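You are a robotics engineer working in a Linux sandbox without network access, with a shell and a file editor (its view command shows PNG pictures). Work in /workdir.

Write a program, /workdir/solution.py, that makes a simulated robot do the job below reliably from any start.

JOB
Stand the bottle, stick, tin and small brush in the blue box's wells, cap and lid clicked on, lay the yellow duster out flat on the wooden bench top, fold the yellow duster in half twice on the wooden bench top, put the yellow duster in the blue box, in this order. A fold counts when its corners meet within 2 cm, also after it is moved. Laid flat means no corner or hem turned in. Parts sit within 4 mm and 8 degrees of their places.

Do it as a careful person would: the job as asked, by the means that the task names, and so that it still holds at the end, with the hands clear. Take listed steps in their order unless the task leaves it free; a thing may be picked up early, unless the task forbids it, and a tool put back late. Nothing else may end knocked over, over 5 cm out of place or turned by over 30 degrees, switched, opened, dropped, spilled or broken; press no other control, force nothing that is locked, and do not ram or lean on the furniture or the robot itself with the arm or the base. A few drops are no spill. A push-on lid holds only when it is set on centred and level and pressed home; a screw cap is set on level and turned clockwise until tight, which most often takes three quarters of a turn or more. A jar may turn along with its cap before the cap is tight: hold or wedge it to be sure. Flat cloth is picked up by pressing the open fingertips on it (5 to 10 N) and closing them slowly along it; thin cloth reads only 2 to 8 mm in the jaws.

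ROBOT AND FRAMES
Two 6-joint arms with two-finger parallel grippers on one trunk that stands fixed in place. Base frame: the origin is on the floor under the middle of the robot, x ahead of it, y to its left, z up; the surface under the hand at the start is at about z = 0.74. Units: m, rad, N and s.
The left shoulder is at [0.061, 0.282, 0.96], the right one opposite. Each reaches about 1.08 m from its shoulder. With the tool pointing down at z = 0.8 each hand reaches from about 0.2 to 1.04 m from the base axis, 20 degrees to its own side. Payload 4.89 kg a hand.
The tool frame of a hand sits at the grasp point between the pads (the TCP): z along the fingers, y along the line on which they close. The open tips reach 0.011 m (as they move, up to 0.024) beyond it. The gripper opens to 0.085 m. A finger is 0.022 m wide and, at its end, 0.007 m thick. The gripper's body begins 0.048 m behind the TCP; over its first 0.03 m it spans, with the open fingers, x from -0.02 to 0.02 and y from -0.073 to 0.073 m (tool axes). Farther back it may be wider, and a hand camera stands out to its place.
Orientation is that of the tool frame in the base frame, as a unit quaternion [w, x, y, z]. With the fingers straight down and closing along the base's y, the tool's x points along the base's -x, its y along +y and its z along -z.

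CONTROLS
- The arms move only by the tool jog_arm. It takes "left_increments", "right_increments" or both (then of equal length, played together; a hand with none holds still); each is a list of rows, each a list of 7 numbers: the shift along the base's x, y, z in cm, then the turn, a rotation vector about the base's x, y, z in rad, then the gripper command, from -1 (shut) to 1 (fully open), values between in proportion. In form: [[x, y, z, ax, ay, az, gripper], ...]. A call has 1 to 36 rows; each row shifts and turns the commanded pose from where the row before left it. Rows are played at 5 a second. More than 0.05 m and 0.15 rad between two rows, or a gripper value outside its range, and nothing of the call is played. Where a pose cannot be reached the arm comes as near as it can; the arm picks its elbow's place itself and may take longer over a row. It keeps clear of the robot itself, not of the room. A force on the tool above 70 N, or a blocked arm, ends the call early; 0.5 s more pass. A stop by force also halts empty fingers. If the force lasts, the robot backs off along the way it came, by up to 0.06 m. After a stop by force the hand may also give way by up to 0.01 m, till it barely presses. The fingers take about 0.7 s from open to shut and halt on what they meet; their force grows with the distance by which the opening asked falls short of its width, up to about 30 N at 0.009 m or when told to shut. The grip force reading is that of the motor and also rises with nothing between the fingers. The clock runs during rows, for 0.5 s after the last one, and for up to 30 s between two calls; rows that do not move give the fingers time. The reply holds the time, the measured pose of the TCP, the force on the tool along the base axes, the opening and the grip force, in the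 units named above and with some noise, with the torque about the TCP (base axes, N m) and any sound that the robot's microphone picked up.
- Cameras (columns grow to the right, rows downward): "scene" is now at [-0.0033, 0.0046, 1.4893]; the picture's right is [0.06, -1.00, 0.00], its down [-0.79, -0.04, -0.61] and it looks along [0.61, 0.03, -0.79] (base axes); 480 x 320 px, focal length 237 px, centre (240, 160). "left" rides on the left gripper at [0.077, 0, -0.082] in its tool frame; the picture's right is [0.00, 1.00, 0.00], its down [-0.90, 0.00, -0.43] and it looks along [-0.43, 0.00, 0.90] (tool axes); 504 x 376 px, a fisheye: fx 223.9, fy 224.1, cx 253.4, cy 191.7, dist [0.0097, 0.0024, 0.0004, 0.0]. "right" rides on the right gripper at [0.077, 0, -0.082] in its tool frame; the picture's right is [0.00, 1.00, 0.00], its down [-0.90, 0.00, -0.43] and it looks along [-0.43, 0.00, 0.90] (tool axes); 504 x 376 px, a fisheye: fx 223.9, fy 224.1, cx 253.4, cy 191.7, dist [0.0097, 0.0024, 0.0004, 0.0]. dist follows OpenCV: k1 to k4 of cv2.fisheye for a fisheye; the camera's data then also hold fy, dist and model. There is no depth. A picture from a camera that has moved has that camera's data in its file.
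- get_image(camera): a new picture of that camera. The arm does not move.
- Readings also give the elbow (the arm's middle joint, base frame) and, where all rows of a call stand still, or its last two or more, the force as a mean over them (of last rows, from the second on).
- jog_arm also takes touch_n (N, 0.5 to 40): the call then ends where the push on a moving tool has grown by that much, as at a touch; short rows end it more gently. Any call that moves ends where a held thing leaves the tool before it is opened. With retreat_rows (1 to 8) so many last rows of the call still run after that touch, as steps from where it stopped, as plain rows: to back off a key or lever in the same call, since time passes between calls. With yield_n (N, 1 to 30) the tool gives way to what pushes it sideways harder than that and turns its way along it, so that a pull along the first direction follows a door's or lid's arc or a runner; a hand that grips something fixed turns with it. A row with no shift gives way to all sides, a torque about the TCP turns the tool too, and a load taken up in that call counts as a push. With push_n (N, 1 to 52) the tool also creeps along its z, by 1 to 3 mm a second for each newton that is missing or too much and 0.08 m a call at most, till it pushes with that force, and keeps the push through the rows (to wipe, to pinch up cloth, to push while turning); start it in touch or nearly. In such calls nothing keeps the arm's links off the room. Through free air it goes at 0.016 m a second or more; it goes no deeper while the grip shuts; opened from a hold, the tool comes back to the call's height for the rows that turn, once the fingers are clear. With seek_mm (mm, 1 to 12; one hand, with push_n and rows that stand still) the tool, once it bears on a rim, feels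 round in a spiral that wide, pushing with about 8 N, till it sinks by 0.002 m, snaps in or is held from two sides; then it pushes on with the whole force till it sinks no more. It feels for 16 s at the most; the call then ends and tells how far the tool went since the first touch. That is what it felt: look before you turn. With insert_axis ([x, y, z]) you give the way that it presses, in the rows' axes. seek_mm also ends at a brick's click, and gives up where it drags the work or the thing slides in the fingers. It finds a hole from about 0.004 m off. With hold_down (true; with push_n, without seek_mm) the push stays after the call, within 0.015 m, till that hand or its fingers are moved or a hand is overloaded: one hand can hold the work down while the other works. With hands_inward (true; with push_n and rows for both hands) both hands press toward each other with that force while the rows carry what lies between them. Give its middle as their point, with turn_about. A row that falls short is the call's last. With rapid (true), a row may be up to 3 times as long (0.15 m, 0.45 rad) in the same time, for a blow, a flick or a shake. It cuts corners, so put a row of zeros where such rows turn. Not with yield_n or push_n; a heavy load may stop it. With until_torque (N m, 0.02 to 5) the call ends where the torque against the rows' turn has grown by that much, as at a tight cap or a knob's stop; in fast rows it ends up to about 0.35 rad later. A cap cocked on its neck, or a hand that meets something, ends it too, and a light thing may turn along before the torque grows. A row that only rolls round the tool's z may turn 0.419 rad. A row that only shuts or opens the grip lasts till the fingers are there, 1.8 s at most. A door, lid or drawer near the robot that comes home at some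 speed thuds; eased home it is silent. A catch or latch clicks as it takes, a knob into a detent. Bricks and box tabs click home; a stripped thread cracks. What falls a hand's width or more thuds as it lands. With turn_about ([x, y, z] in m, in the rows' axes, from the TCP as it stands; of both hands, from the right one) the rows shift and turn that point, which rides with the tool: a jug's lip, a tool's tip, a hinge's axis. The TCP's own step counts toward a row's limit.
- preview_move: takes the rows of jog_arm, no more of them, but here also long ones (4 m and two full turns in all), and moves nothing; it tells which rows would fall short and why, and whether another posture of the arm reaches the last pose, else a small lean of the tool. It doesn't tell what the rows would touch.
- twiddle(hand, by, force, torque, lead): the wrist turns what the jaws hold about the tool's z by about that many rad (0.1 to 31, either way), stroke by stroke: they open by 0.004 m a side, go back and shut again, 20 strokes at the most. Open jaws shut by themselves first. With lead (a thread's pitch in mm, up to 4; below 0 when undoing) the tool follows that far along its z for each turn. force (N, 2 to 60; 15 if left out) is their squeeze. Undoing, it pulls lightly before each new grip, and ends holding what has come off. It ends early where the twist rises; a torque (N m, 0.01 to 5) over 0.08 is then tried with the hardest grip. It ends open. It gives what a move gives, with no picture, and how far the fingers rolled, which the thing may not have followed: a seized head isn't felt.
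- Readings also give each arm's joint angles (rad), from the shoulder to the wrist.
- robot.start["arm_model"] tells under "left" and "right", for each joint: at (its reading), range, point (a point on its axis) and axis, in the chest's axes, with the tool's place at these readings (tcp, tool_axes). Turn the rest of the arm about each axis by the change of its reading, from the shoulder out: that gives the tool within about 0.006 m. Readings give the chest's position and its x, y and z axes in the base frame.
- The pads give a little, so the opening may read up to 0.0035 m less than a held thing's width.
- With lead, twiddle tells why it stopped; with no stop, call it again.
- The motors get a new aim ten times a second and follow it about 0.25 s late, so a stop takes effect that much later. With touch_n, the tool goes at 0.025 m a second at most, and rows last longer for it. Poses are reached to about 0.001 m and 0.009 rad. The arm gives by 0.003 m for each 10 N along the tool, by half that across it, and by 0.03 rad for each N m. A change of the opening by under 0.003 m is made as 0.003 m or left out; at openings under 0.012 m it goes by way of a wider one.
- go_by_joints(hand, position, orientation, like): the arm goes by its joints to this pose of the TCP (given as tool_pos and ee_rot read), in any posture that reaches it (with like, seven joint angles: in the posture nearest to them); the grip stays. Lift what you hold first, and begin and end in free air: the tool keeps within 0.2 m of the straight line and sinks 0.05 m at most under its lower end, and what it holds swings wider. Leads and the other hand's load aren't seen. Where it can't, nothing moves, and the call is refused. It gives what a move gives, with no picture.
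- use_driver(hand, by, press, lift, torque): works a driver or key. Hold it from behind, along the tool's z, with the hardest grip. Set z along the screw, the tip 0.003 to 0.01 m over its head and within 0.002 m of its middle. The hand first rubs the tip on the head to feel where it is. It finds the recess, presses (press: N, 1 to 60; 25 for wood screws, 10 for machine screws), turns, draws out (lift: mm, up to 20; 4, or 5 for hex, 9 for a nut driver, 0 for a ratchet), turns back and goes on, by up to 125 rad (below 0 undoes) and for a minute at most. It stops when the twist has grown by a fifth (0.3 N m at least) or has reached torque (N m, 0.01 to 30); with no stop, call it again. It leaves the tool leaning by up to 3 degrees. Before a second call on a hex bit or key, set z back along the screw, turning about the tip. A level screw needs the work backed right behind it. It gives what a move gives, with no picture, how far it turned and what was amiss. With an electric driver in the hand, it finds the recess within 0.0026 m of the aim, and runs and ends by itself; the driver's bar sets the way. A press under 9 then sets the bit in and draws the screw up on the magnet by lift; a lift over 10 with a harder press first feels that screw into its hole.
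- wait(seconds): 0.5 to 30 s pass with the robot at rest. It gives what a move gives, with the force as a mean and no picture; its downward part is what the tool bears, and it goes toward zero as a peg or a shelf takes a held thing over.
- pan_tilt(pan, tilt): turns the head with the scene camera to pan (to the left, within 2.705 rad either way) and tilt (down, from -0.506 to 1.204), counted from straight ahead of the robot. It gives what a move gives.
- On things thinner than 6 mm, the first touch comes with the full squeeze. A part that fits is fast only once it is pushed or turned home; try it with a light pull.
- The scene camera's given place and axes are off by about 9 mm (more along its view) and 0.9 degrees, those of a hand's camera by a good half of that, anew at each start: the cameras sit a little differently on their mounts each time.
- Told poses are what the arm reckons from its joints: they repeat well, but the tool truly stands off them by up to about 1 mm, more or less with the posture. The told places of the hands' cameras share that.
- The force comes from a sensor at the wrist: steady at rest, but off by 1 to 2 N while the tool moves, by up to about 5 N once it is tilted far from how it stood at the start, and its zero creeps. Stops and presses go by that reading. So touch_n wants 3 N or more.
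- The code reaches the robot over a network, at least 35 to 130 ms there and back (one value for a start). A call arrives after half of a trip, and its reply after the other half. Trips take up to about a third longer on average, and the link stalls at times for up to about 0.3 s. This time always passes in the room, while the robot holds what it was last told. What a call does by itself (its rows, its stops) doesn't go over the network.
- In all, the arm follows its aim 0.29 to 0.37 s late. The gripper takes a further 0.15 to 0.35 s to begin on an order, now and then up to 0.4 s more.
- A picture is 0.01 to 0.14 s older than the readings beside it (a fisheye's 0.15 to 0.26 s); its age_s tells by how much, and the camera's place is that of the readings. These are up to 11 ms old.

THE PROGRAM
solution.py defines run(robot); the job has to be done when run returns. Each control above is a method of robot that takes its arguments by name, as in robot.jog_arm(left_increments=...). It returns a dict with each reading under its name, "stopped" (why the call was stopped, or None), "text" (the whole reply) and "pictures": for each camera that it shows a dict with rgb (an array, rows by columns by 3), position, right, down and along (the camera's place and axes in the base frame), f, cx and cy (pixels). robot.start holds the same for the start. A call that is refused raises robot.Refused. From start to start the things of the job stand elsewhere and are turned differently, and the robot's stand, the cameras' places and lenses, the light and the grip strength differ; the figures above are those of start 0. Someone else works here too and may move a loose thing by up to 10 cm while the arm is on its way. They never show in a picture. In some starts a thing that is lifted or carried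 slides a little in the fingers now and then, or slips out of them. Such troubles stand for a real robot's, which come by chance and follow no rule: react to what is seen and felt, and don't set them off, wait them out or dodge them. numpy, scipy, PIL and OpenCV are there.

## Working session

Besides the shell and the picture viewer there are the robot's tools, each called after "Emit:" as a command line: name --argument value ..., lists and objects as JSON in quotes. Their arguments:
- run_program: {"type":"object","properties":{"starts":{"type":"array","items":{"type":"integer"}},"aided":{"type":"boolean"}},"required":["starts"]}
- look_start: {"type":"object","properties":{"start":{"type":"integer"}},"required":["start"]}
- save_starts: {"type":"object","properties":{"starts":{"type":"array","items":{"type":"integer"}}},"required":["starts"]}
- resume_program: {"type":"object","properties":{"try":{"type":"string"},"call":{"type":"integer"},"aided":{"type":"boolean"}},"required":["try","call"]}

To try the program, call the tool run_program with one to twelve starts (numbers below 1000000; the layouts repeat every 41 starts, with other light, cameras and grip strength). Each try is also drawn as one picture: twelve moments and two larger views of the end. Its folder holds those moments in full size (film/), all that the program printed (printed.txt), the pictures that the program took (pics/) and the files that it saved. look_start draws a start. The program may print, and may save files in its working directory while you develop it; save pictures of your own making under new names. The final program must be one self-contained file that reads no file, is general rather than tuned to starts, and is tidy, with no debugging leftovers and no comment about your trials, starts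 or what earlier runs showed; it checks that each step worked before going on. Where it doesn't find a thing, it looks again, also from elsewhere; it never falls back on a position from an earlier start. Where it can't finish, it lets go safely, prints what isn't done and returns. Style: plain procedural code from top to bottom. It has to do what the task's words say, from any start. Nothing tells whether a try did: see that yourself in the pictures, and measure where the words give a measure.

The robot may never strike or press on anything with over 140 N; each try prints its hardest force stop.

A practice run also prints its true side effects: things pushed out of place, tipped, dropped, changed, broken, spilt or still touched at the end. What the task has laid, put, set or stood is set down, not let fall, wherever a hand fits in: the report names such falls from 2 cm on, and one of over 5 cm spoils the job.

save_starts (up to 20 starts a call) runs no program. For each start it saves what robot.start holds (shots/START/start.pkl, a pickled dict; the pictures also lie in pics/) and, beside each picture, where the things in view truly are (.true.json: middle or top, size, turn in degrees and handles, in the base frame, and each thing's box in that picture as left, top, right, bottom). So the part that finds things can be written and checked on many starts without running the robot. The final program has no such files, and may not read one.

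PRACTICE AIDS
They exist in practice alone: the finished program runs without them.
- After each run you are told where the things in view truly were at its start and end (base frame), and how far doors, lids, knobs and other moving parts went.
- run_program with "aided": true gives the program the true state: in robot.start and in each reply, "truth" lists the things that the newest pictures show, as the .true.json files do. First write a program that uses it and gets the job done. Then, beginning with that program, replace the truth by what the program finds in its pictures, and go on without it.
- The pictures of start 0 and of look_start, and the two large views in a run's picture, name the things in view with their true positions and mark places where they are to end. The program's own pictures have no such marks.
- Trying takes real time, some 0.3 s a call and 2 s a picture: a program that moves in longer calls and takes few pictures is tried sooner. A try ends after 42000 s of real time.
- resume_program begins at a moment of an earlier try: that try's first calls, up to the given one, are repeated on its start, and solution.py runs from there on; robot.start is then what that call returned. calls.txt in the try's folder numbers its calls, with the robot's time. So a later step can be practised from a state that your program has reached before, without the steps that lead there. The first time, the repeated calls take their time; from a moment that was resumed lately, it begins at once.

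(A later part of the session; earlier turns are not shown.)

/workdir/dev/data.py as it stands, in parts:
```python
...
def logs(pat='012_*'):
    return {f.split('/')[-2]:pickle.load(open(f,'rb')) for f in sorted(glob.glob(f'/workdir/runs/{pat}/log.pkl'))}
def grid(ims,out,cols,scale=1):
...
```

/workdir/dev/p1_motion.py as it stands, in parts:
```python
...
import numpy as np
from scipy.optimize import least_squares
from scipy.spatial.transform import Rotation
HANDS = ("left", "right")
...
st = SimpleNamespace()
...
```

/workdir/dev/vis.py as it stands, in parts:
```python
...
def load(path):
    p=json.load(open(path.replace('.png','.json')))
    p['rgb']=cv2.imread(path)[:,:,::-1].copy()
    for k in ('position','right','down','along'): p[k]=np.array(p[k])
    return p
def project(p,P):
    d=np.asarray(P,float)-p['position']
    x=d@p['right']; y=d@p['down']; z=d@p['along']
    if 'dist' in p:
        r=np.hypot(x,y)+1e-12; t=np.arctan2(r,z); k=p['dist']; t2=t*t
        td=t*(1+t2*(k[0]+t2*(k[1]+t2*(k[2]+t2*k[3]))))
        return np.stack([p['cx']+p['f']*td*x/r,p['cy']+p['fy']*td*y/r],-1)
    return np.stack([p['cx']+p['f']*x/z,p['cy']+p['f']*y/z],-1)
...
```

View /tmp/m.png

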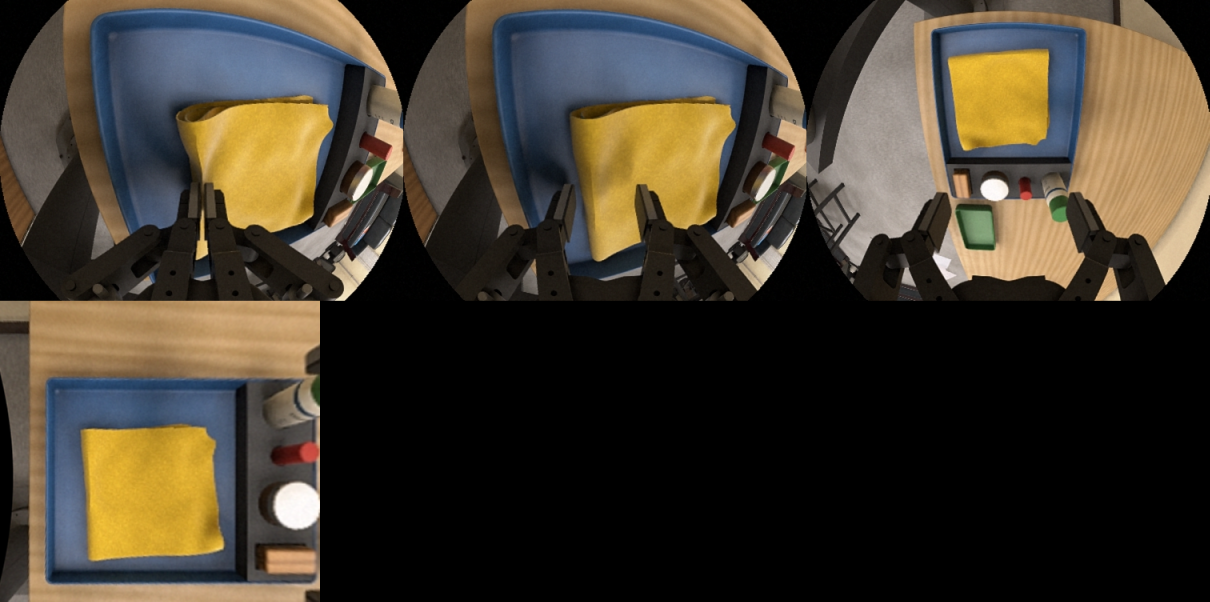

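```bash
cd /workdir
cat dev/vis.py dev/data.py; python3 - <<'E'
import sys,glob,math,pickle; sys.path.insert(0,'dev')
from vis import *
from data import *
ims=[]
for s in (0,3,9,20):
    d=pickle.load(open(f'shots/{s}/start.pkl','rb'))
    p=d['pictures']['left']; ims.append(cv2.resize(p['rgb'][215:345,140:370],None,fx=3.4,fy=3.4,interpolation=cv2.INTER_CUBIC))
    print({k:v for k,v in p.items() if k!='rgb'},d['left_tool_pos'])
grid(ims,'/tmp/m.png',2,1.0)
E
```

```text
import json, numpy as np, cv2
def load(path):
    p=json.load(open(path.replace('.png','.json')))
    p['rgb']=cv2.imread(path)[:,:,::-1].copy()
    for k in ('position','right','down','along'): p[k]=np.array(p[k])
    return p
def project(p,P):
    d=np.asarray(P,float)-p['position']
    x=d@p['right']; y=d@p['down']; z=d@p['along']
    if 'dist' in p:
        r=np.hypot(x,y)+1e-12; t=np.arctan2(r,z); k=p['dist']; t2=t*t
        td=t*(1+t2*(k[0]+t2*(k[1]+t2*(k[2]+t2*k[3]))))
        return np.stack([p['cx']+p['f']*td*x/r,p['cy']+p['fy']*td*y/r],-1)
    return np.stack([p['cx']+p['f']*x/z,p['cy']+p['f']*y/z],-1)
def ortho(p,c,yaw,hw,hh,res,z):
    a=np.arange(-hw,hw,res); b=np.arange(hh,-hh,-res); A,B=np.meshgrid(a,b)
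    P=np.stack([c[0]+A*np.cos(yaw)-B*np.sin(yaw),c[1]+A*np.sin(yaw)+B*np.cos(yaw),A*0+z],-1)
    uv=project(p,P).astype(np.float32)
    return cv2.remap(p['rgb'],uv[...,0],uv[...,1],cv2.INTER_CUBIC)
import pickle,glob,numpy as np,cv2
def logs(pat='012_*'):
    return {f.split('/')[-2]:pickle.load(open(f,'rb')) for f in sorted(glob.glob(f'/workdir/runs/{pat}/log.pkl'))}
def grid(ims,out,cols,scale=1):
    h=max(i.shape[0] for i in ims); w=max(i.shape[1] for i in ims); rows=(len(ims)+cols-1)//cols
    M=np.zeros((rows*h,cols*w,3),np.uint8)
    for k,i in enumerate(ims):
        if i.ndim==2: i=np.dstack([i]*3)
        M[k//cols*h:k//cols*h+i.shape[0],k%cols*w:k%cols*w+i.shape[1]]=i
    if scale!=1: M=cv2.resize(M,None,fx=scale,fy=scale,interpolation=cv2.INTER_AREA if scale<1 else cv2.INTER_CUBIC)
    cv2.imwrite(out,M[:,:,::-1])
{'position': array([0.5253, 0.2883, 1.0797]), 'right': array([-7.0e-04,  1.0e+00,  1.7e-03]), 'down': array([ 9.025e-01, -2.000e-04,  4.306e-01]), 'along': array([ 0.4306,  0.0018, -0.9025]), 'f': 223.9, 'cx': 253.4, 'cy': 191.7, 'fy': 224.1, 'dist': array([0.0097, 0.0024, 0.0004, 0.    ]), 'model': 'fisheye', 'age_s': 0.21} [0.6024, 0.2885, 0.9987]
{'position': array([0.5236, 0.2598, 1.0705]), 'right': array([-3.7e-03,  1.0e+00, -3.0e-04]), 'down': array([0.9021, 0.0034, 0.4316]), 'along': array([ 0.4316,  0.0013, -0.9021]), 'f': 223.9, 'cx': 253.4, 'cy': 191.7, 'fy': 224.1, 'dist': array([0.0097, 0.0024, 0.0004, 0.    ]), 'model': 'fisheye', 'age_s': 0.198} [0.5999, 0.26, 0.9896]
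{'position': array([0.4536, 0.1824, 1.1455]), 'right': array([-0.e+00,  1.e+00,  5.e-04]), 'down': array([ 9.023e-01, -2.000e-04,  4.311e-01]), 'along': array([ 4.311e-01,  5.000e-04, -9.023e-01]), 'f': 223.9, 'cx': 253.4, 'cy': 191.7, 'fy': 224.1, 'dist': array([0.0097, 0.0024, 0.0004, 0.    ]), 'model': 'fisheye', 'age_s': 0.209} [0.5305, 0.1818, 1.0648]
{'position': array([0.5276, 0.1559, 1.1254]), 'right': array([5.e-04, 1.e+00, 1.e-04]), 'down': array([ 9.019e-01, -6.000e-04,  4.319e-01]), 'along': array([ 4.319e-01, -1.000e-04, -9.019e-01]), 'f': 223.9, 'cx': 253.4, 'cy': 191.7, 'fy': 224.1, 'dist': array([0.0097, 0.0024, 0.0004, 0.    ]), 'model': 'fisheye', 'age_s': 0.198} [0.6038, 0.156, 1.0447]
```

View /tmp/m.png

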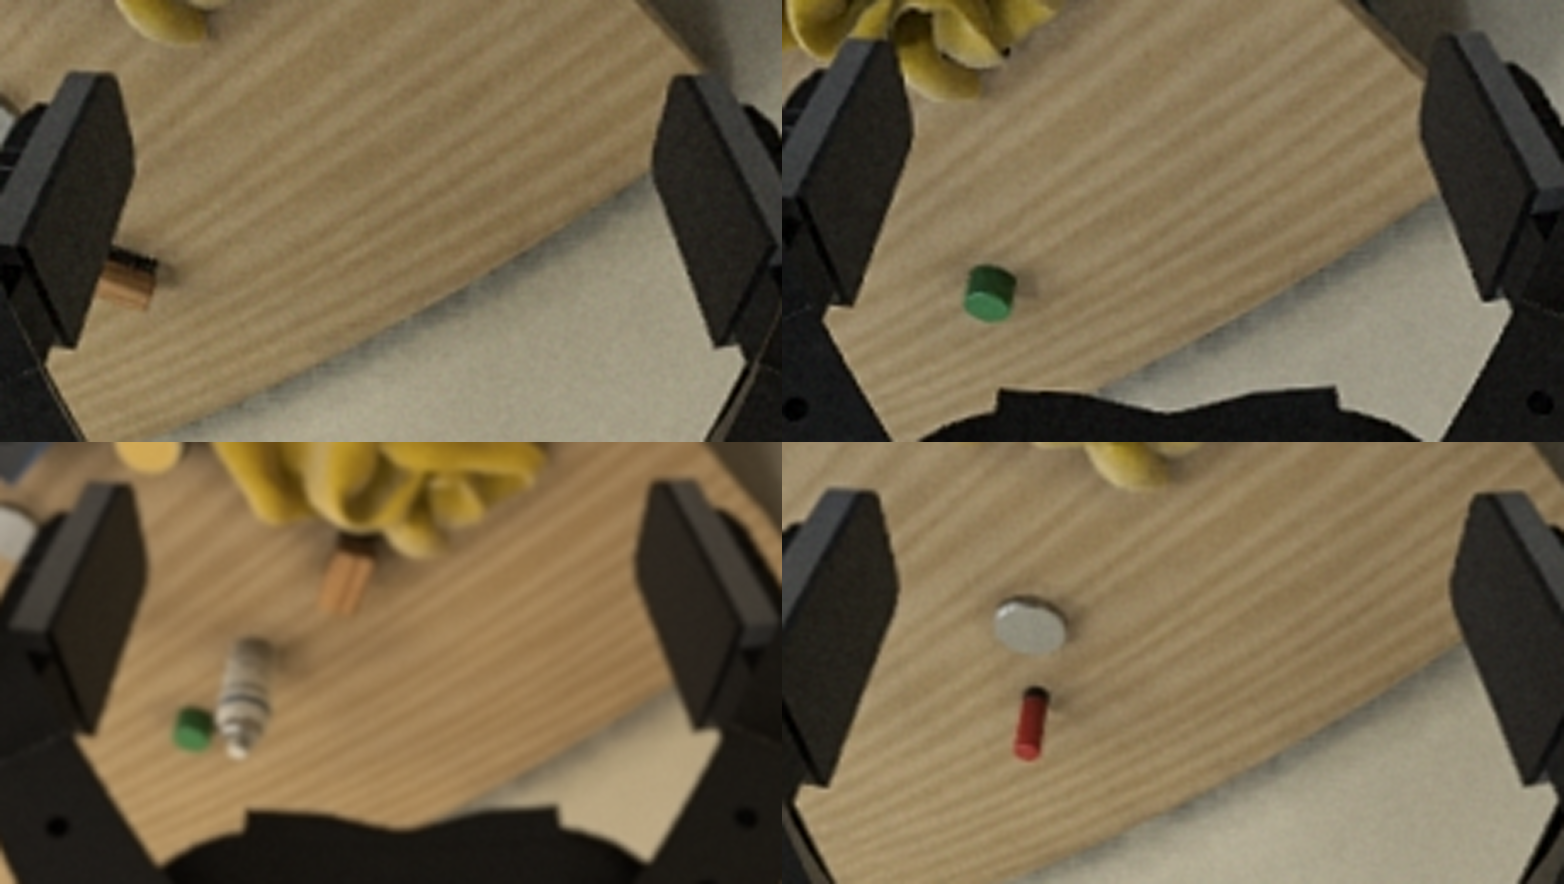

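```bash
cd /workdir && cat dev/d1.py | head -60; python3 - <<'E'
import sys,glob,math,pickle; sys.path.insert(0,'dev')
from vis import *
from data import *
L=logs()
for k in ('012_start0',):
    for e in L[k]: print(e['tag'],e['hand'],np.round(e['pos'],3),e['opening'])
ims=[]
for k in ('012_start0','012_start9','012_start26'):
    row=[]
    for e in L[k]:
        T={t['name']:t for t in (e['truth'] if isinstance(e['truth'],list) else e['truth'].get('things'))} if not isinstance(e['truth'],dict) or 'things' in e['truth'] else e['truth']
        for n in T:
            if n in str(e['tag']):
                uv=project(e['pic'],T[n]['centre']).astype(int)
                im=np.pad(e['pic']['rgb'],((60,60),(60,60),(0,0)))
                row.append(cv2.resize(im[uv[1]+10:uv[1]+110,uv[0]+10:uv[0]+110],None,fx=2.6,fy=2.6,interpolation=cv2.INTER_CUBIC))
    ims+=row+[np.zeros((10,10,3),np.uint8)]*(6-len(row))
grid(ims,'/tmp/m.png',6,1.0)
E
```

```text
def run(robot):
    import pickle
    st.robot=robot; st.heard=[]; keep(robot.start); st.grip={h:1.0 for h in HANDS}
    T={t['name']:t for t in robot.start['truth']}
    b=T['wooden bench top']; st.bench_yaw=a=math.radians(b['yaw']); st.bench_width=0.78
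    st.bench_corner=np.array(b['top'])-0.74*heading(a)-0.39*heading(a+math.pi/2)
    log=[]
    def pic(h,tag):
        r=robot.get_image(camera=h)
        for t in r['truth']: T[t['name']]=t
        log.append(dict(tag=tag,hand=h,pic=r['pictures'][h],pos=tool_position(h),rot=tool_rotation(h).as_matrix(),truth=dict(T),opening=opening(h)))
    def go(h,p,yaw):
        try: q=pose(h,p,yaw)
        except Trouble as e: print(e); return False
        s=travel({h:[q]},rest=1)
        e=np.linalg.norm(tool_position(h)-p)
        if s or e>0.004: print('short',h,p,e,s)
        return True
    PARK={'left':np.array([0.45,0.36,1.02]),'right':np.array([0.45,-0.42,1.02])}
    wells=np.array(T['care kit box']['centre'])+0.113*heading(a)
    travel({h:[pose(h,PARK[h],0)] for h in HANDS})
    log.append(dict(tag='scene',pic=robot.get_image(camera='scene')['pictures']['scene'],truth=dict(T)))
    for h in ['right','left']:
        for u,v in ([(0.45,0.32)] if h=='right' else [(0.17,0.52),(0.36,0.55)]):
            go(h,on_bench(u,v,1.02),a); pic(h,'survey')
        m=arm_heading(h,wells)
        for dy,z,off in [(-1.4,0.87,0.0),(-0.7,0.87,0.06),(0,0.96,0.0),(0.7,0.87,0.0),(1.4,0.87,0.06)]:
            go(h,at_height(wells+off*heading(m+dy),z),m+dy); pic(h,'cal')
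        for n in ['cleaner bottle','filler stick','wax tin','seam brush','bottle cap','tin lid']:
            c=np.array(T[n]['centre'])
            if (flat_distance(c,shoulder('left'))<flat_distance(c,shoulder('right'))+0.03)!=(h=='left'): continue
            m=arm_heading(h,c)
            if go(h,at_height(c,0.875),m): pic(h,n)
        travel({h:[pose(h,PARK[h],0)]})
    pickle.dump(log,open('log.pkl','wb'))Traceback (most recent call last):
  File "<stdin>", line 6, in <module>
KeyError: 'hand'
```

View /tmp/m.png

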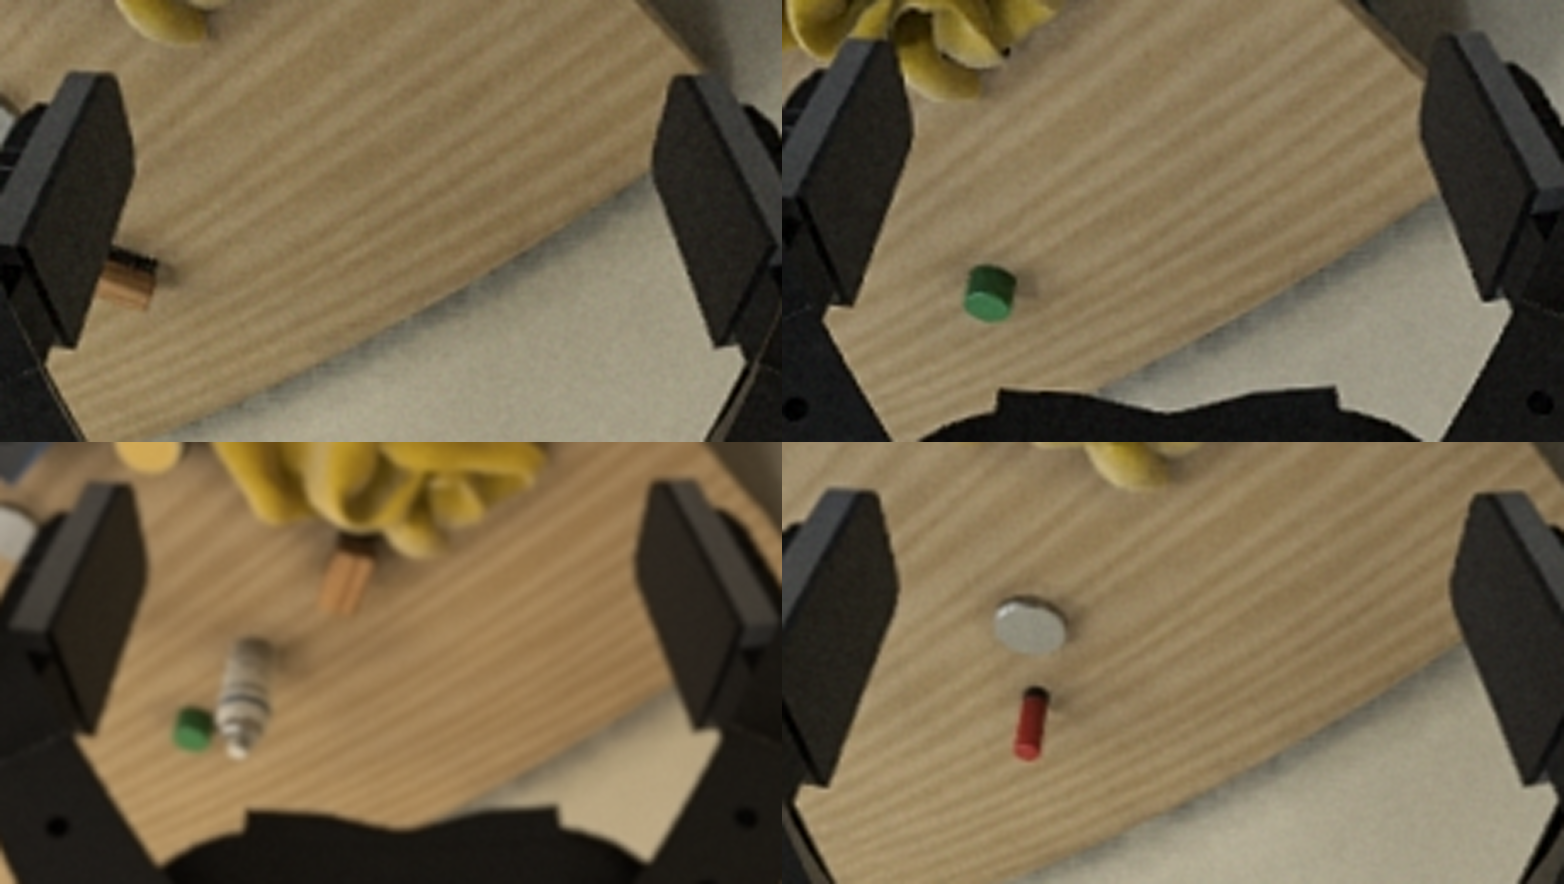

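```bash
cd /workdir && rm -f /tmp/m.png; python3 - <<'E'
import sys,glob,math,pickle; sys.path.insert(0,'dev')
from vis import *
from data import *
L=logs()
ims=[]
for k in ('012_start0','012_start9','012_start26'):
    row={}
    for e in L[k]:
        if e['tag'] in e['truth']:
            n=e['tag']; uv=project(e['pic'],e['truth'][n]['centre']).astype(int)
            im=np.pad(e['pic']['rgb'],((60,60),(60,60),(0,0)))
            row[n]=cv2.resize(im[uv[1]+10:uv[1]+110,uv[0]+10:uv[0]+110],None,fx=2.6,fy=2.6,interpolation=cv2.INTER_CUBIC)
    ims+=[row.get(n,np.zeros((9,9,3),np.uint8)) for n in ['cleaner bottle','filler stick','wax tin','seam brush','bottle cap','tin lid']]
grid(ims,'/tmp/m.png',6,1.0)
E
```

```text
(no output)
```

View /tmp/m.png

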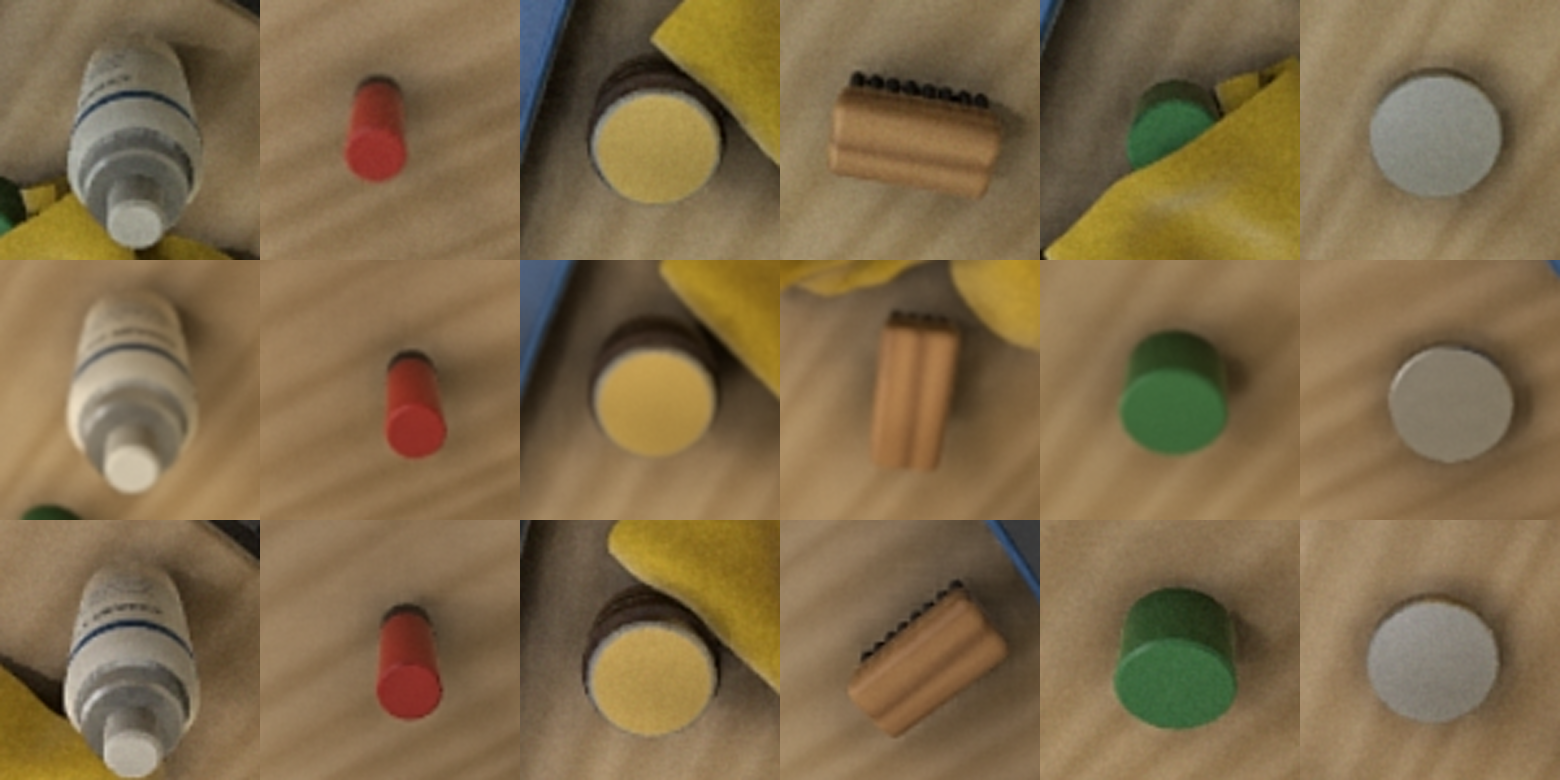

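```bash
cd /workdir && rm -f /tmp/m.png; cat > dev/p2_vision.py <<'E'


# ---------------------------------------------------------------- pictures

def make_view(picture, camera):
    """A picture with its camera's data, corrected for how the camera was found to sit."""
    axes = np.array([picture["right"], picture["down"], picture["along"]]).T
    mount = st.mount[camera]
    return SimpleNamespace(
        rgb=np.asarray(picture["rgb"], np.float32), position=picture["position"] + axes @ mount[:3],
        axes=axes @ Rotation.from_rotvec(mount[3:]).as_matrix(), dist=picture.get("dist"),
        focal=np.array([picture["f"], picture.get("fy", picture["f"])]),
        centre=np.array([picture["cx"], picture["cy"]]))


def in_lens(view, local):
    """Pixels of points given in the camera's own axes."""
    across = np.hypot(local[..., 0], local[..., 1]) + 1e-12
    if view.dist is None:
        scale = 1 / np.maximum(local[..., 2], 1e-3)
    else:
        angle = np.arctan2(across, local[..., 2])
        scale = angle * np.polyval([*view.dist[::-1], 1.0], angle ** 2) / across
    return view.centre + view.focal * local[..., :2] * scale[..., None]


def project(view, points):
    return in_lens(view, (points - view.position) @ view.axes)


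def sample(image, pixels, outside=0.0):
    flat = pixels.reshape(-1, 2).astype(np.float32)
    rows = np.pad(flat, ((0, -len(flat) % 1024), (0, 0))).reshape(-1, 1024, 2)
    values = cv2.remap(image, rows, None, cv2.INTER_LINEAR, borderValue=(outside,) * 4)
    return values.reshape(-1, *image.shape[2:])[:len(flat)].reshape(pixels.shape[:-1] + image.shape[2:])


def edge_profiles(image, pixels, normals, reach):
    """Offsets along the normals, and how fast the image changes at each of them."""
    offsets = np.arange(-reach - 2, reach + 2.01, 0.25)
    line = pixels[:, None] + offsets[:, None] * normals[:, None]
    tangents = (normals[:, ::-1] * [1, -1])[:, None]
    values = np.mean([sample(image, line + side * tangents) for side in (-1.0, 0.0, 1.0)], 0)
    return offsets[8:-8], gaussian_filter1d(values, 3.0, axis=1, order=1)[:, 8:-8] * 4


def fit_outline(image, outline, guess, spread, reaches, rising=False):
    """Fit the numbers of outline(numbers) -> (pixels, pixels a little outside them) to the image's edges.

    Returns the numbers and the share of the outline under which an edge was found.
    """
    numbers = guess = np.array(guess, float)
    for reach in reaches:
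        pixels, outer = outline(numbers)
        normals = (outer - pixels) / np.linalg.norm(outer - pixels, axis=1)[:, None]
        offsets, slopes = edge_profiles(image, pixels, normals, reach)
        strength = np.maximum(slopes.mean(2), 0) if rising else np.linalg.norm(slopes, axis=2)
        peak = np.clip(np.argmax(strength * np.exp(-0.3 * (offsets / reach) ** 2), 1), 1, len(offsets) - 2)
        before, at, after = (strength[np.arange(len(peak)), peak + k] for k in (-1, 0, 1))
        found = pixels + normals * (offsets[peak] + 0.125 * np.clip(
            (after - before) / np.maximum(2 * at - before - after, 1e-6), -2, 2))[:, None]
        weight = np.sqrt(np.minimum(at / (np.median(at) + 1e-6), 1.0)) * (2 * at > before + after)

        def misses(x):
            return np.sum((outline(x)[0] - found) * normals, 1)

        def residuals(x):
            miss = misses(x) / (0.25 * reach)
            return np.r_[weight * np.sign(miss) * np.sqrt(np.log1p(miss ** 2)), (x - guess) / spread]

        numbers = least_squares(residuals, numbers, x_scale=spread, max_nfev=12).x
    return numbers, float(np.mean((np.abs(misses(numbers)) < 0.9) & (weight > 0.4)))


def with_outside(to_pixels, points, tangents, outward):
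    """Pixels of outline points, and pixels beside them, square to the outline and on its outward side."""
    pixels = to_pixels(points)
    normals = (to_pixels(points + 1e-4 * tangents) - pixels)[:, ::-1] * [1, -1]
    side = np.sign(np.sum(normals * (to_pixels(points + 1e-4 * outward) - pixels), 1))
    return pixels, pixels + normals * side[:, None]


def straight_edges(edges, count):
    """Points, tangents and outward directions along edges given as (start, end, outward)."""
    start, end, outward = (np.repeat(np.array(column, float), count, 0) for column in zip(*edges))
    share = np.tile(np.linspace(0.12, 0.88, count), len(edges))[:, None]
    return start + share * (end - start), (end - start) / np.linalg.norm(end - start, axis=1)[:, None], outward
E
sed -i 's/^from scipy.optimize import least_squares/from scipy.ndimage import gaussian_filter1d\nfrom scipy.optimize import least_squares/' dev/p1_motion.py
cat > dev/lib.py <<'E'
import glob,pickle,sys
for f in sorted(glob.glob('/workdir/dev/p[0-9]*.py')): exec(compile(open(f).read(),f,'exec'))
from data import logs,grid
np.set_printoptions(suppress=True,linewidth=170,precision=2)
st.mount={c:np.zeros(6) for c in ('left','right','scene')}
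def start(s): return pickle.load(open(f'/workdir/shots/{s}/start.pkl','rb'))
def zoom(view,box,k,pts=(),cols=((255,0,0),(0,255,0),(0,255,255))):
    x0,y0,x1,y1=[int(b) for b in box]; im=np.pad(view.rgb,((200,200),(200,200),(0,0)))[y0+200:y1+200,x0+200:x1+200]
    im=np.ascontiguousarray(np.clip(cv2.resize(im,None,fx=k,fy=k,interpolation=cv2.INTER_CUBIC),0,255).astype(np.uint8))
    for P,c in zip(pts,cols):
        for p in P: cv2.circle(im,tuple(np.round(((p-[x0,y0]+0.5)*k-0.5)*16).astype(int).tolist()),14,c,-1,cv2.LINE_AA,4)
    return im
E
cat > /tmp/t.py <<'E'
import sys; sys.path.insert(0,'/workdir/dev')
from lib import *
def pads(m):
    y,a,b,tip,back,th=m; E=[]
    for s in (-1,1):
        i,o=s*y,s*(y+th)
        E+=[((a,i,tip),(a,o,tip),(1,0,1)),((a,i,tip),(-b,i,tip),(0,-s,1)),((-b,i,tip),(-b,i,(tip+back)/2),(0,-s,0)),((-b,i,(tip+back)/2),(-b,i,back),(0,-s,0)),((-b,i,back),(-b,s*(y+0.004),back),(-1,0,-1)),((a,o,tip),(a,o,tip-0.008),(0,s,0))]
    return straight_edges(E,6)
def rel(d,h):
    v=make_view(d['pictures'][h],h); w,x,y,z=d[h+'_ee_rot']; M=Rotation.from_quat([x,y,z,w]).as_matrix()
    return v,(v.position-d[h+'_tool_pos'])@M,M.T@v.axes
m=np.array([0.0427,0.011,0.011,0.011,-0.0265,0.0068])
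sp=np.array([.004]*3+[.008]*3); ims=[]; X=[]
for s in range(0,44):
  d=start(s)
  for h in HANDS:
    v,c,A=rel(d,h); im=np.log(v.rgb+8)
    if s==0: print(c*1000,A)
    def ol(x,m=m): return with_outside(lambda P:in_lens(v,((P-c)@A-x[:3])@Rotation.from_rotvec(x[3:]).as_matrix()),*pads(m))
    x,q=fit_outline(im,ol,np.zeros(6),sp,(16,10,5),True)
    x,q=fit_outline(v.rgb,ol,x,sp,(3,2),True)
    X.append([*(x*1000),q])
    if s in (0,3) and h=='left': ims.append(zoom(v,(140,215,370,345),3.4,[ol(x)[0],ol(0*x)[0]]))
X=np.array(X); print(X[:12]); print(X.mean(0),X.std(0),np.sort(X[:,6])[:20])
grid(ims,'/tmp/m.png',2)
E
python3 /tmp/t.py
```

```text
[ 77.1  -0.2 -81. ] [[ 0.   -0.9  -0.43]
 [ 1.   -0.    0.  ]
 [-0.   -0.43  0.9 ]]
[ 77.3   0.2 -81. ] [[ 0.   -0.9  -0.43]
 [ 1.    0.    0.  ]
 [-0.   -0.43  0.9 ]]
[[-0.9  -0.88  1.99  0.59 -2.8  -1.29  0.72]
 [ 6.16  4.28 -7.9  11.81 -0.92  1.1   0.67]
 [ 4.22 -4.2  -3.55  5.68  3.72 -2.83  0.76]
 [ 1.95 -5.36  9.53  2.62 12.3   3.66  0.56]
 [ 3.27  2.62 11.28 -5.09  8.   -0.75  0.65]
 [ 0.59  0.74  2.69  7.78  7.13 -0.87  0.74]
 [ 0.1   3.48 -2.14  0.96  5.62  9.7   0.72]
 [ 0.43  1.32 -1.16  6.77  4.42  6.38  0.72]
 [-0.19 -3.16 -0.86  3.14  2.23 -2.19  0.72]
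 [ 6.72  2.16 -4.92  8.87  4.68 -4.99  0.72]
 [ 2.05  1.25 -1.02  3.48  0.85 -1.58  0.76]
 [ 2.58  3.6   5.56  5.18 -1.39 13.26  0.65]]
[0.28 0.14 0.41 5.47 2.35 2.28 0.71] [3.21 3.04 5.34 3.93 4.33 5.09 0.08] [0.39 0.43 0.46 0.47 0.56 0.62 0.62 0.64 0.64 0.64 0.64 0.65 0.65 0.65 0.65 0.67 0.67 0.67 0.67 0.68]
```

View /tmp/m.png

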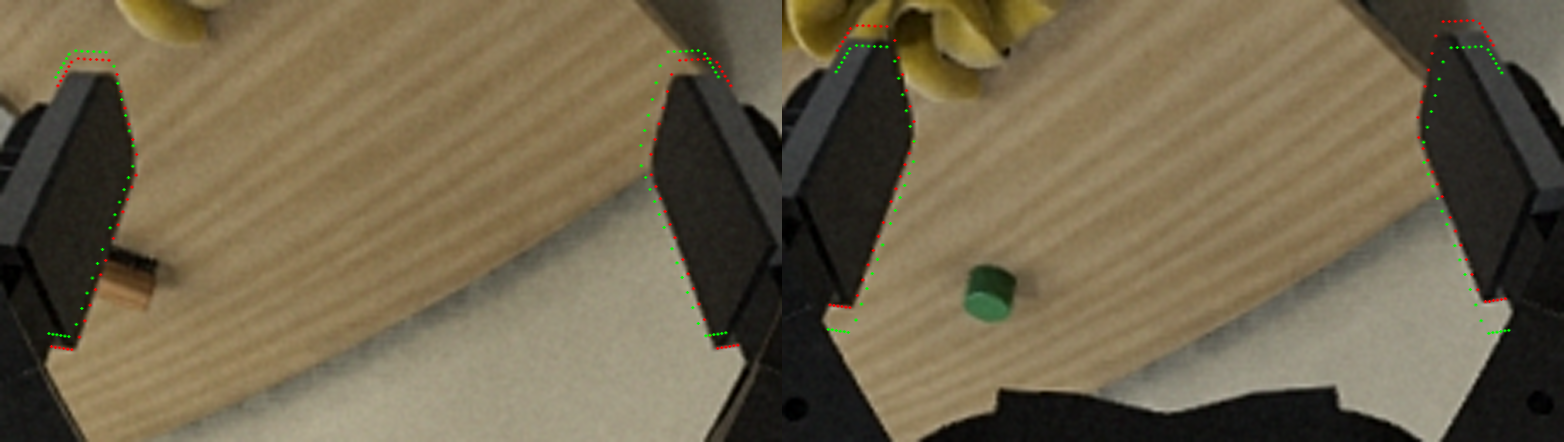

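```bash
cd /workdir && rm -f /tmp/m.png; cat > /tmp/t.py <<'E'
import sys; sys.path.insert(0,'/workdir/dev')
from lib import *
def pads(m):
    y,a,tip,back,th,px,pz,py,y2=m; E=[]; b=a
    for s in (-1,1):
        i,o=s*y,s*(y+th); mid=(tip+back)/2
        E+=[((a,i,tip),(a,o,tip),(1,0,1)),((a,i,tip),(-b,i,tip),(0,-s,1)),((-b,i,tip),(-b,i,mid),(0,-s,0)),((-b,i,mid),(-b,i,back),(0,-s,0)),((-b,i,back),(-b,s*(y+0.004),back),(-1,0,-1)),((a,o,tip),(a,o,tip-0.008),(0,s,0)),
            ((px,s*py,pz),(px,s*0.5*py,pz-y2),(0,0,1)),((px,s*py,pz),(px,s*py,pz-0.002),(0,s,0))]
    return straight_edges(E,6)
def rel(d,h):
    v=make_view(d['pictures'][h],h); w,x,y,z=d[h+'_ee_rot']; M=Rotation.from_quat([x,y,z,w]).as_matrix()
    return v,(v.position-d[h+'_tool_pos'])@M,M.T@v.axes
m=np.array([0.0427,0.011,0.0085,-0.0275,0.0068,0.02,-0.047,0.0135,0.0003])
sp=np.array([.004]*3+[.006]*3)
D=[rel(start(s),h) for s in range(44) for h in HANDS]
def OL(v,c,A,x,m): return with_outside(lambda P:in_lens(v,((P-c)@A-x[:3])@Rotation.from_rotvec(x[3:]).as_matrix()),*pads(m))
X=np.zeros((88,6))
for it in range(4):
    Q=[]; obs=[]
    for k,(v,c,A) in enumerate(D):
        ol=lambda x:OL(v,c,A,x,m)
        if it<2: X[k],q=fit_outline(np.log(v.rgb+8),ol,np.zeros(6),sp,(18,10,5),True)
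        X[k],q=fit_outline(v.rgb,ol,X[k],sp,(3,2),True); Q.append(q)
        p,o=ol(X[k]); n=(o-p)/np.linalg.norm(o-p,axis=1)[:,None]; off,sl=edge_profiles(v.rgb,p,n,3)
        s_=sl.mean(2); w_=np.maximum(s_-0.5*s_.max(1,keepdims=True),0)+1e-9; t=(w_*off).sum(1)/w_.sum(1)
        obs.append((p+n*t[:,None],n,(s_.max(1)>5)*1.0))
    # linearised joint fit
    from scipy.sparse import lil_matrix
    good=[k for k in range(88) if Q[k]>np.percentile(Q,15)]
    for sub in range(3):
        H=np.zeros((9,9)); g=np.zeros(9); keepb=[]; rs=[]
        for k in good:
            v,c,A=D[k]; f,n,w=obs[k]
            r=lambda x,m_:np.sum((OL(v,c,A,x,m_)[0]-f)*n,1)
            r0=r(X[k],m); W=w/(1+(r0/0.4)**2)/0.3**2; rs.append(r0*w)
            Jx=np.array([(r(X[k]+1e-5*e,m)-r0)/1e-5 for e in np.eye(6)]).T; Jm=np.array([(r(X[k],m+1e-5*e)-r0)/1e-5 for e in np.eye(9)]).T
            Hx=np.linalg.inv(Jx.T@(W[:,None]*Jx)+np.diag(1/sp**2)); Bx=Jx.T@(W[:,None]*Jm); gx=Jx.T@(W*r0)+X[k]/sp**2
            H+=Jm.T@(W[:,None]*Jm)-Bx.T@Hx@Bx; g+=Jm.T@(W*r0)-Bx.T@Hx@gx; keepb.append((k,Hx,Bx,gx))
        dm=-np.linalg.solve(H+np.eye(9)/0.005**2,g); m=m+dm
        for k,Hx,Bx,gx in keepb: X[k]-=Hx@(gx+Bx@dm)
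    print(m*1000,'Q',np.percentile(Q,[0,5,15,50]),'mad',np.median(np.abs(rs)))
print(np.sqrt(np.diag(np.linalg.inv(H)))*1000)
print(X[good].mean(0)*1000,X[good].std(0)*1000); print(np.median(rs,0).reshape(-1,6).mean(1))
ims=[zoom(D[k][0],(140,205,370,355),3.4,[OL(*D[k],X[k],m)[0]]) for k in (np.argmin(Q),6)]
grid(ims,'/tmp/m.png',2)
E
time python3 /tmp/t.py
```

```text
[ 41.6    9.58   5.77 -30.39   7.89  21.88 -50.17  12.74   0.06] Q [0.38 0.45 0.47 0.54] mad 0.09487870609289266
[ 41.59   9.46   4.66 -31.61   8.13  19.91 -50.55  13.04   0.  ] Q [0.39 0.43 0.48 0.68] mad 0.06774304178045423
[ 41.92   9.54   5.22 -31.35   8.21  18.77 -49.96  13.38  -0.01] Q [0.4  0.47 0.49 0.68] mad 0.0688640542775226
[ 41.98   9.55   5.23 -31.39   8.22  17.89 -49.75  13.6   -0.02] Q [0.33 0.47 0.49 0.68] mad 0.06843177026185457
[0.26 0.06 0.71 0.57 0.05 0.47 0.57 0.14 0.02]
[ 0.15  0.38  0.18 -1.69  2.88  0.03] [2.88 2.45 4.21 8.58 6.1  4.95]
[-0.01  0.05  0.11 -0.06 -0.   -0.04  0.    0.    0.02 -0.    0.06  0.02 -0.02 -0.01  0.    0.  ]
real	0m25.249s
user	0m24.849s
sys	0m0.548s
```

View /tmp/m.png

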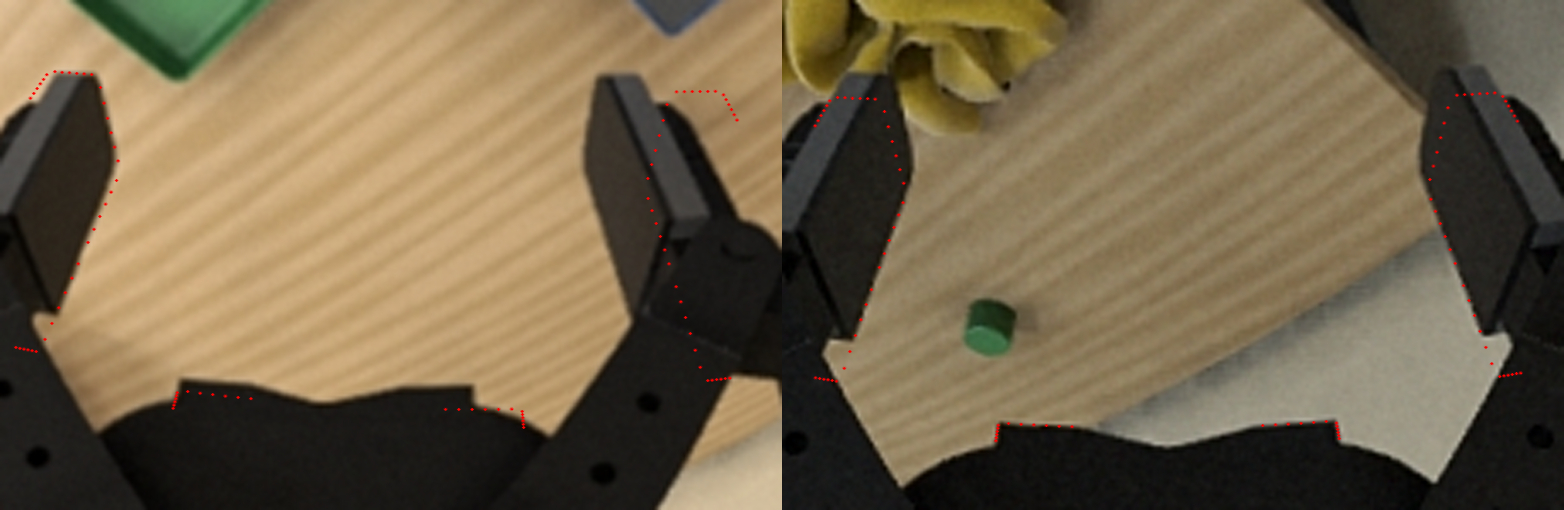

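```bash
cd /workdir && rm -f /tmp/m.png; python3 - <<'E'
s=open('dev/p2_vision.py').read()
a=s.index('def fit_outline'); b=s.index('def with_outside')
s=s[:a]+'''def fit_outline(image, outline, guess, spread, reaches, rising=False):
    """Fit the numbers of outline(numbers) -> (pixels, outward normals) to the image's edges.

    Returns the numbers and the share of the outline under which an edge was found.
    """
    numbers = guess = np.array(guess, float)
    for reach in reaches:
        pixels, normals = outline(numbers)
        offsets, slopes = edge_profiles(image, pixels, normals, reach)
        strength = np.maximum(slopes.mean(2), 0) if rising else np.linalg.norm(slopes, axis=2)
        peak = np.clip(np.argmax(strength * np.exp(-0.3 * (offsets / reach) ** 2), 1), 1, len(offsets) - 2)
        before, at, after = (strength[np.arange(len(peak)), peak + k] for k in (-1, 0, 1))
        found = offsets[peak] + 0.125 * (after - before) / np.maximum(2 * at - before - after, 1e-6)
        weight = np.minimum(at / (np.median(at) + 1e-6), 1.0) * (at > np.maximum(before, after))
        jacobian = np.array([np.sum((outline(numbers + nudge)[0] - pixels) * normals, 1)
                             for nudge in np.diag(spread) / 100]).T * 100
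        step = np.zeros(len(numbers))
        for tolerance in np.array([1.0, 0.6, 0.4, 0.25, 0.2, 0.2]) * reach:
            trust = weight / (tolerance ** 2 + (found - jacobian @ step) ** 2)
            step = np.linalg.solve(jacobian.T @ (trust[:, None] * jacobian) + np.eye(len(step)),
                                   jacobian.T @ (trust * found) + (guess - numbers) / spread)
        numbers = numbers + step * spread
    return numbers, float(np.mean((np.abs(found - jacobian @ step) < 0.9) & (weight > 0.15)))


def in_picture(to_pixels, points, tangents, outward):
    """Pixels of outline points and the outline's outward normals there."""
    pixels = to_pixels(points)
    normals = (to_pixels(points + 1e-4 * tangents) - pixels)[..., ::-1] * [1, -1]
    side = np.sign(np.sum(normals * (to_pixels(points + 1e-4 * outward) - pixels), -1))
    return pixels, normals * (side / (np.linalg.norm(normals, axis=-1) + 1e-12))[..., None]


'''+s[s.index('def straight_edges'):]
open('dev/p2_vision.py','w').write(s)
t=open('/tmp/t.py').read().replace('with_outside','in_picture').replace("p,o=ol(X[k]); n=(o-p)/np.linalg.norm(o-p,axis=1)[:,None];","p,n=ol(X[k]);")
t=t.replace("        if it<2: X[k],q=fit_outline(np.log(v.rgb+8),ol,np.zeros(6),sp,(18,10,5),True)\n","""        if it<3:
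            g=cv2.GaussianBlur(np.log(v.rgb.mean(2)+8),(0,0),1.5)
            G=np.stack(np.meshgrid(np.arange(-12,12.1,1),np.arange(-12,12.1,1),np.arange(-12,12.1,3)),-1).reshape(-1,3)/1000
            n=ol(np.zeros(6))[1]; p=in_lens(v,((pads(m)[0]-c)@A)[None]-G[:,None])
            sc=np.tanh(2*(sample(g,p+2*n)-sample(g,p-2*n))).mean(1)
            X[k],q=fit_outline(v.rgb,ol,np.r_[G[np.argmax(sc)],0,0,0],sp,(5,3),True)
""").replace("m=np.array([0.0427,0.011,0.0085,-0.0275,0.0068,0.02,-0.047,0.0135,0.0003])","m=np.array([0.0427,0.0105,0.009,-0.0275,0.0068,0.02,-0.049,0.0135,0.0])")
open('/tmp/t.py','w').write(t)
E
sed -i '/^from scipy.optimize import least_squares/d' dev/p1_motion.py; time python3 /tmp/t.py
```

```text
[ 41.55   9.48   8.09 -28.07   7.91  20.53 -49.15  13.26   0.06] Q [0.35 0.43 0.46 0.5 ] mad 0.07463866952935022
[ 41.53   9.43   8.08 -28.13   8.03  20.8  -49.28  13.13   0.03] Q [0.53 0.57 0.59 0.64] mad 0.06522397058460419
[ 41.63   9.45   8.03 -28.26   8.06  21.52 -49.79  12.99   0.  ] Q [0.49 0.57 0.6  0.65] mad 0.06476445711136386
[ 41.5    9.42   7.76 -28.43   8.04  21.97 -50.16  12.81  -0.04] Q [0.53 0.57 0.6  0.65] mad 0.06244440392856558
[0.26 0.06 0.74 0.58 0.05 0.43 0.57 0.17 0.1 ]
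[-0.06  0.6   0.28 -1.89  2.14  0.6 ] [3.   3.02 5.68 6.56 5.29 4.3 ]
[-0.01  0.06  0.11 -0.06  0.03  0.01  0.    0.    0.01 -0.03  0.04  0.01 -0.04 -0.01  0.    0.  ]
real	0m23.269s
user	0m21.793s
sys	0m2.735s
```

View /tmp/m.png

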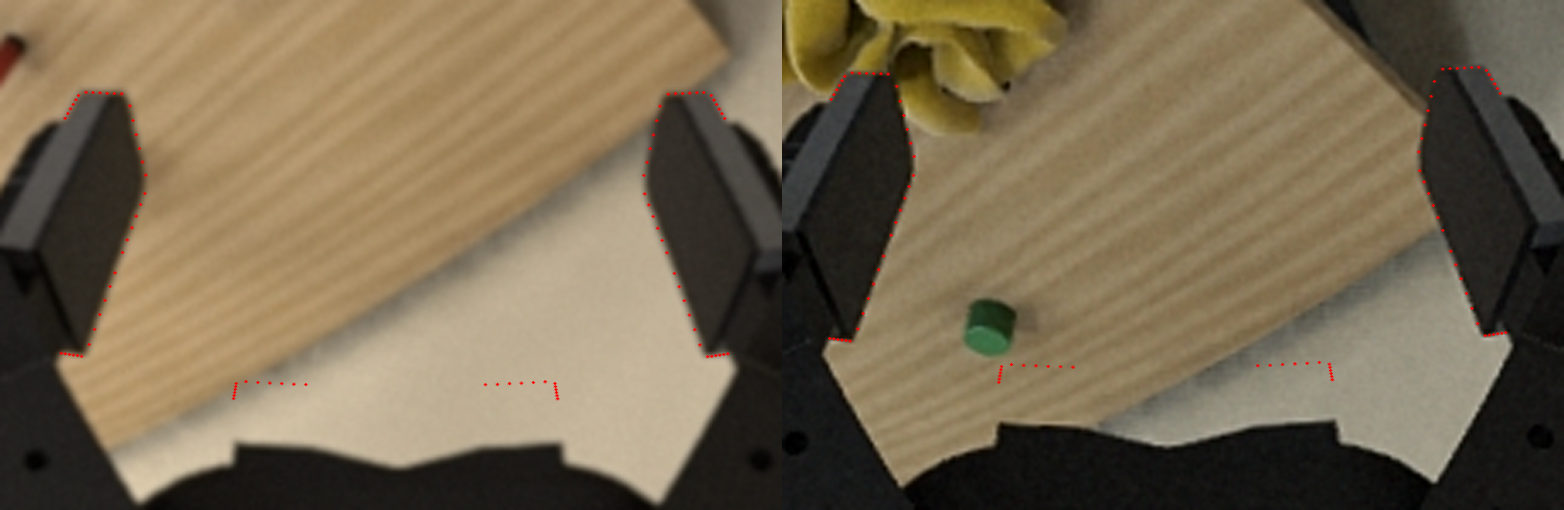

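```bash
cd /workdir && rm -f /tmp/m.png; sed -i 's/m=np.array(\[0.0427,0.0105,0.009,-0.0275,0.0068,0.02,-0.049,0.0135,0.0\])/m=np.array([0.0415,0.0094,0.0078,-0.0284,0.008,0.0194,-0.0545,0.013,0.0])/; s/range(4):/range(5):/' /tmp/t.py; time python3 /tmp/t.py
```

```text
[ 41.46   9.42   8.96 -27.19   8.    11.83 -49.19  14.73   0.  ] Q [0.48 0.62 0.69 0.8 ] mad 0.10533134710716421
[ 41.52   9.43   7.88 -28.32   8.03  10.97 -49.9   14.94  -0.  ] Q [0.52 0.73 0.79 0.86] mad 0.09451935963190523
[ 41.61   9.45   7.9  -28.38   8.06  10.92 -49.97  14.99  -0.  ] Q [0.61 0.73 0.8  0.86] mad 0.09486860556376742
[ 41.5    9.43   8.05 -28.14   8.03  10.87 -49.67  14.96  -0.  ] Q [0.64 0.74 0.8  0.85] mad 0.094277349678563
[ 41.56   9.44   8.14 -28.1    8.04  11.01 -49.71  14.95  -0.  ] Q [0.62 0.73 0.8  0.86] mad 0.09560201640208443
[0.25 0.06 0.72 0.57 0.05 0.15 0.51 0.1  0.01]
[-0.13  0.52  0.25 -1.97  3.03  0.04] [3.34 3.1  4.98 5.58 5.51 4.56]
[ 0.02  0.06  0.1  -0.05  0.05  0.02 -0.02  0.   -0.02 -0.04  0.06 -0.01 -0.06 -0.02  0.03 -0.01]
real	0m27.677s
user	0m26.028s
sys	0m3.007s
```

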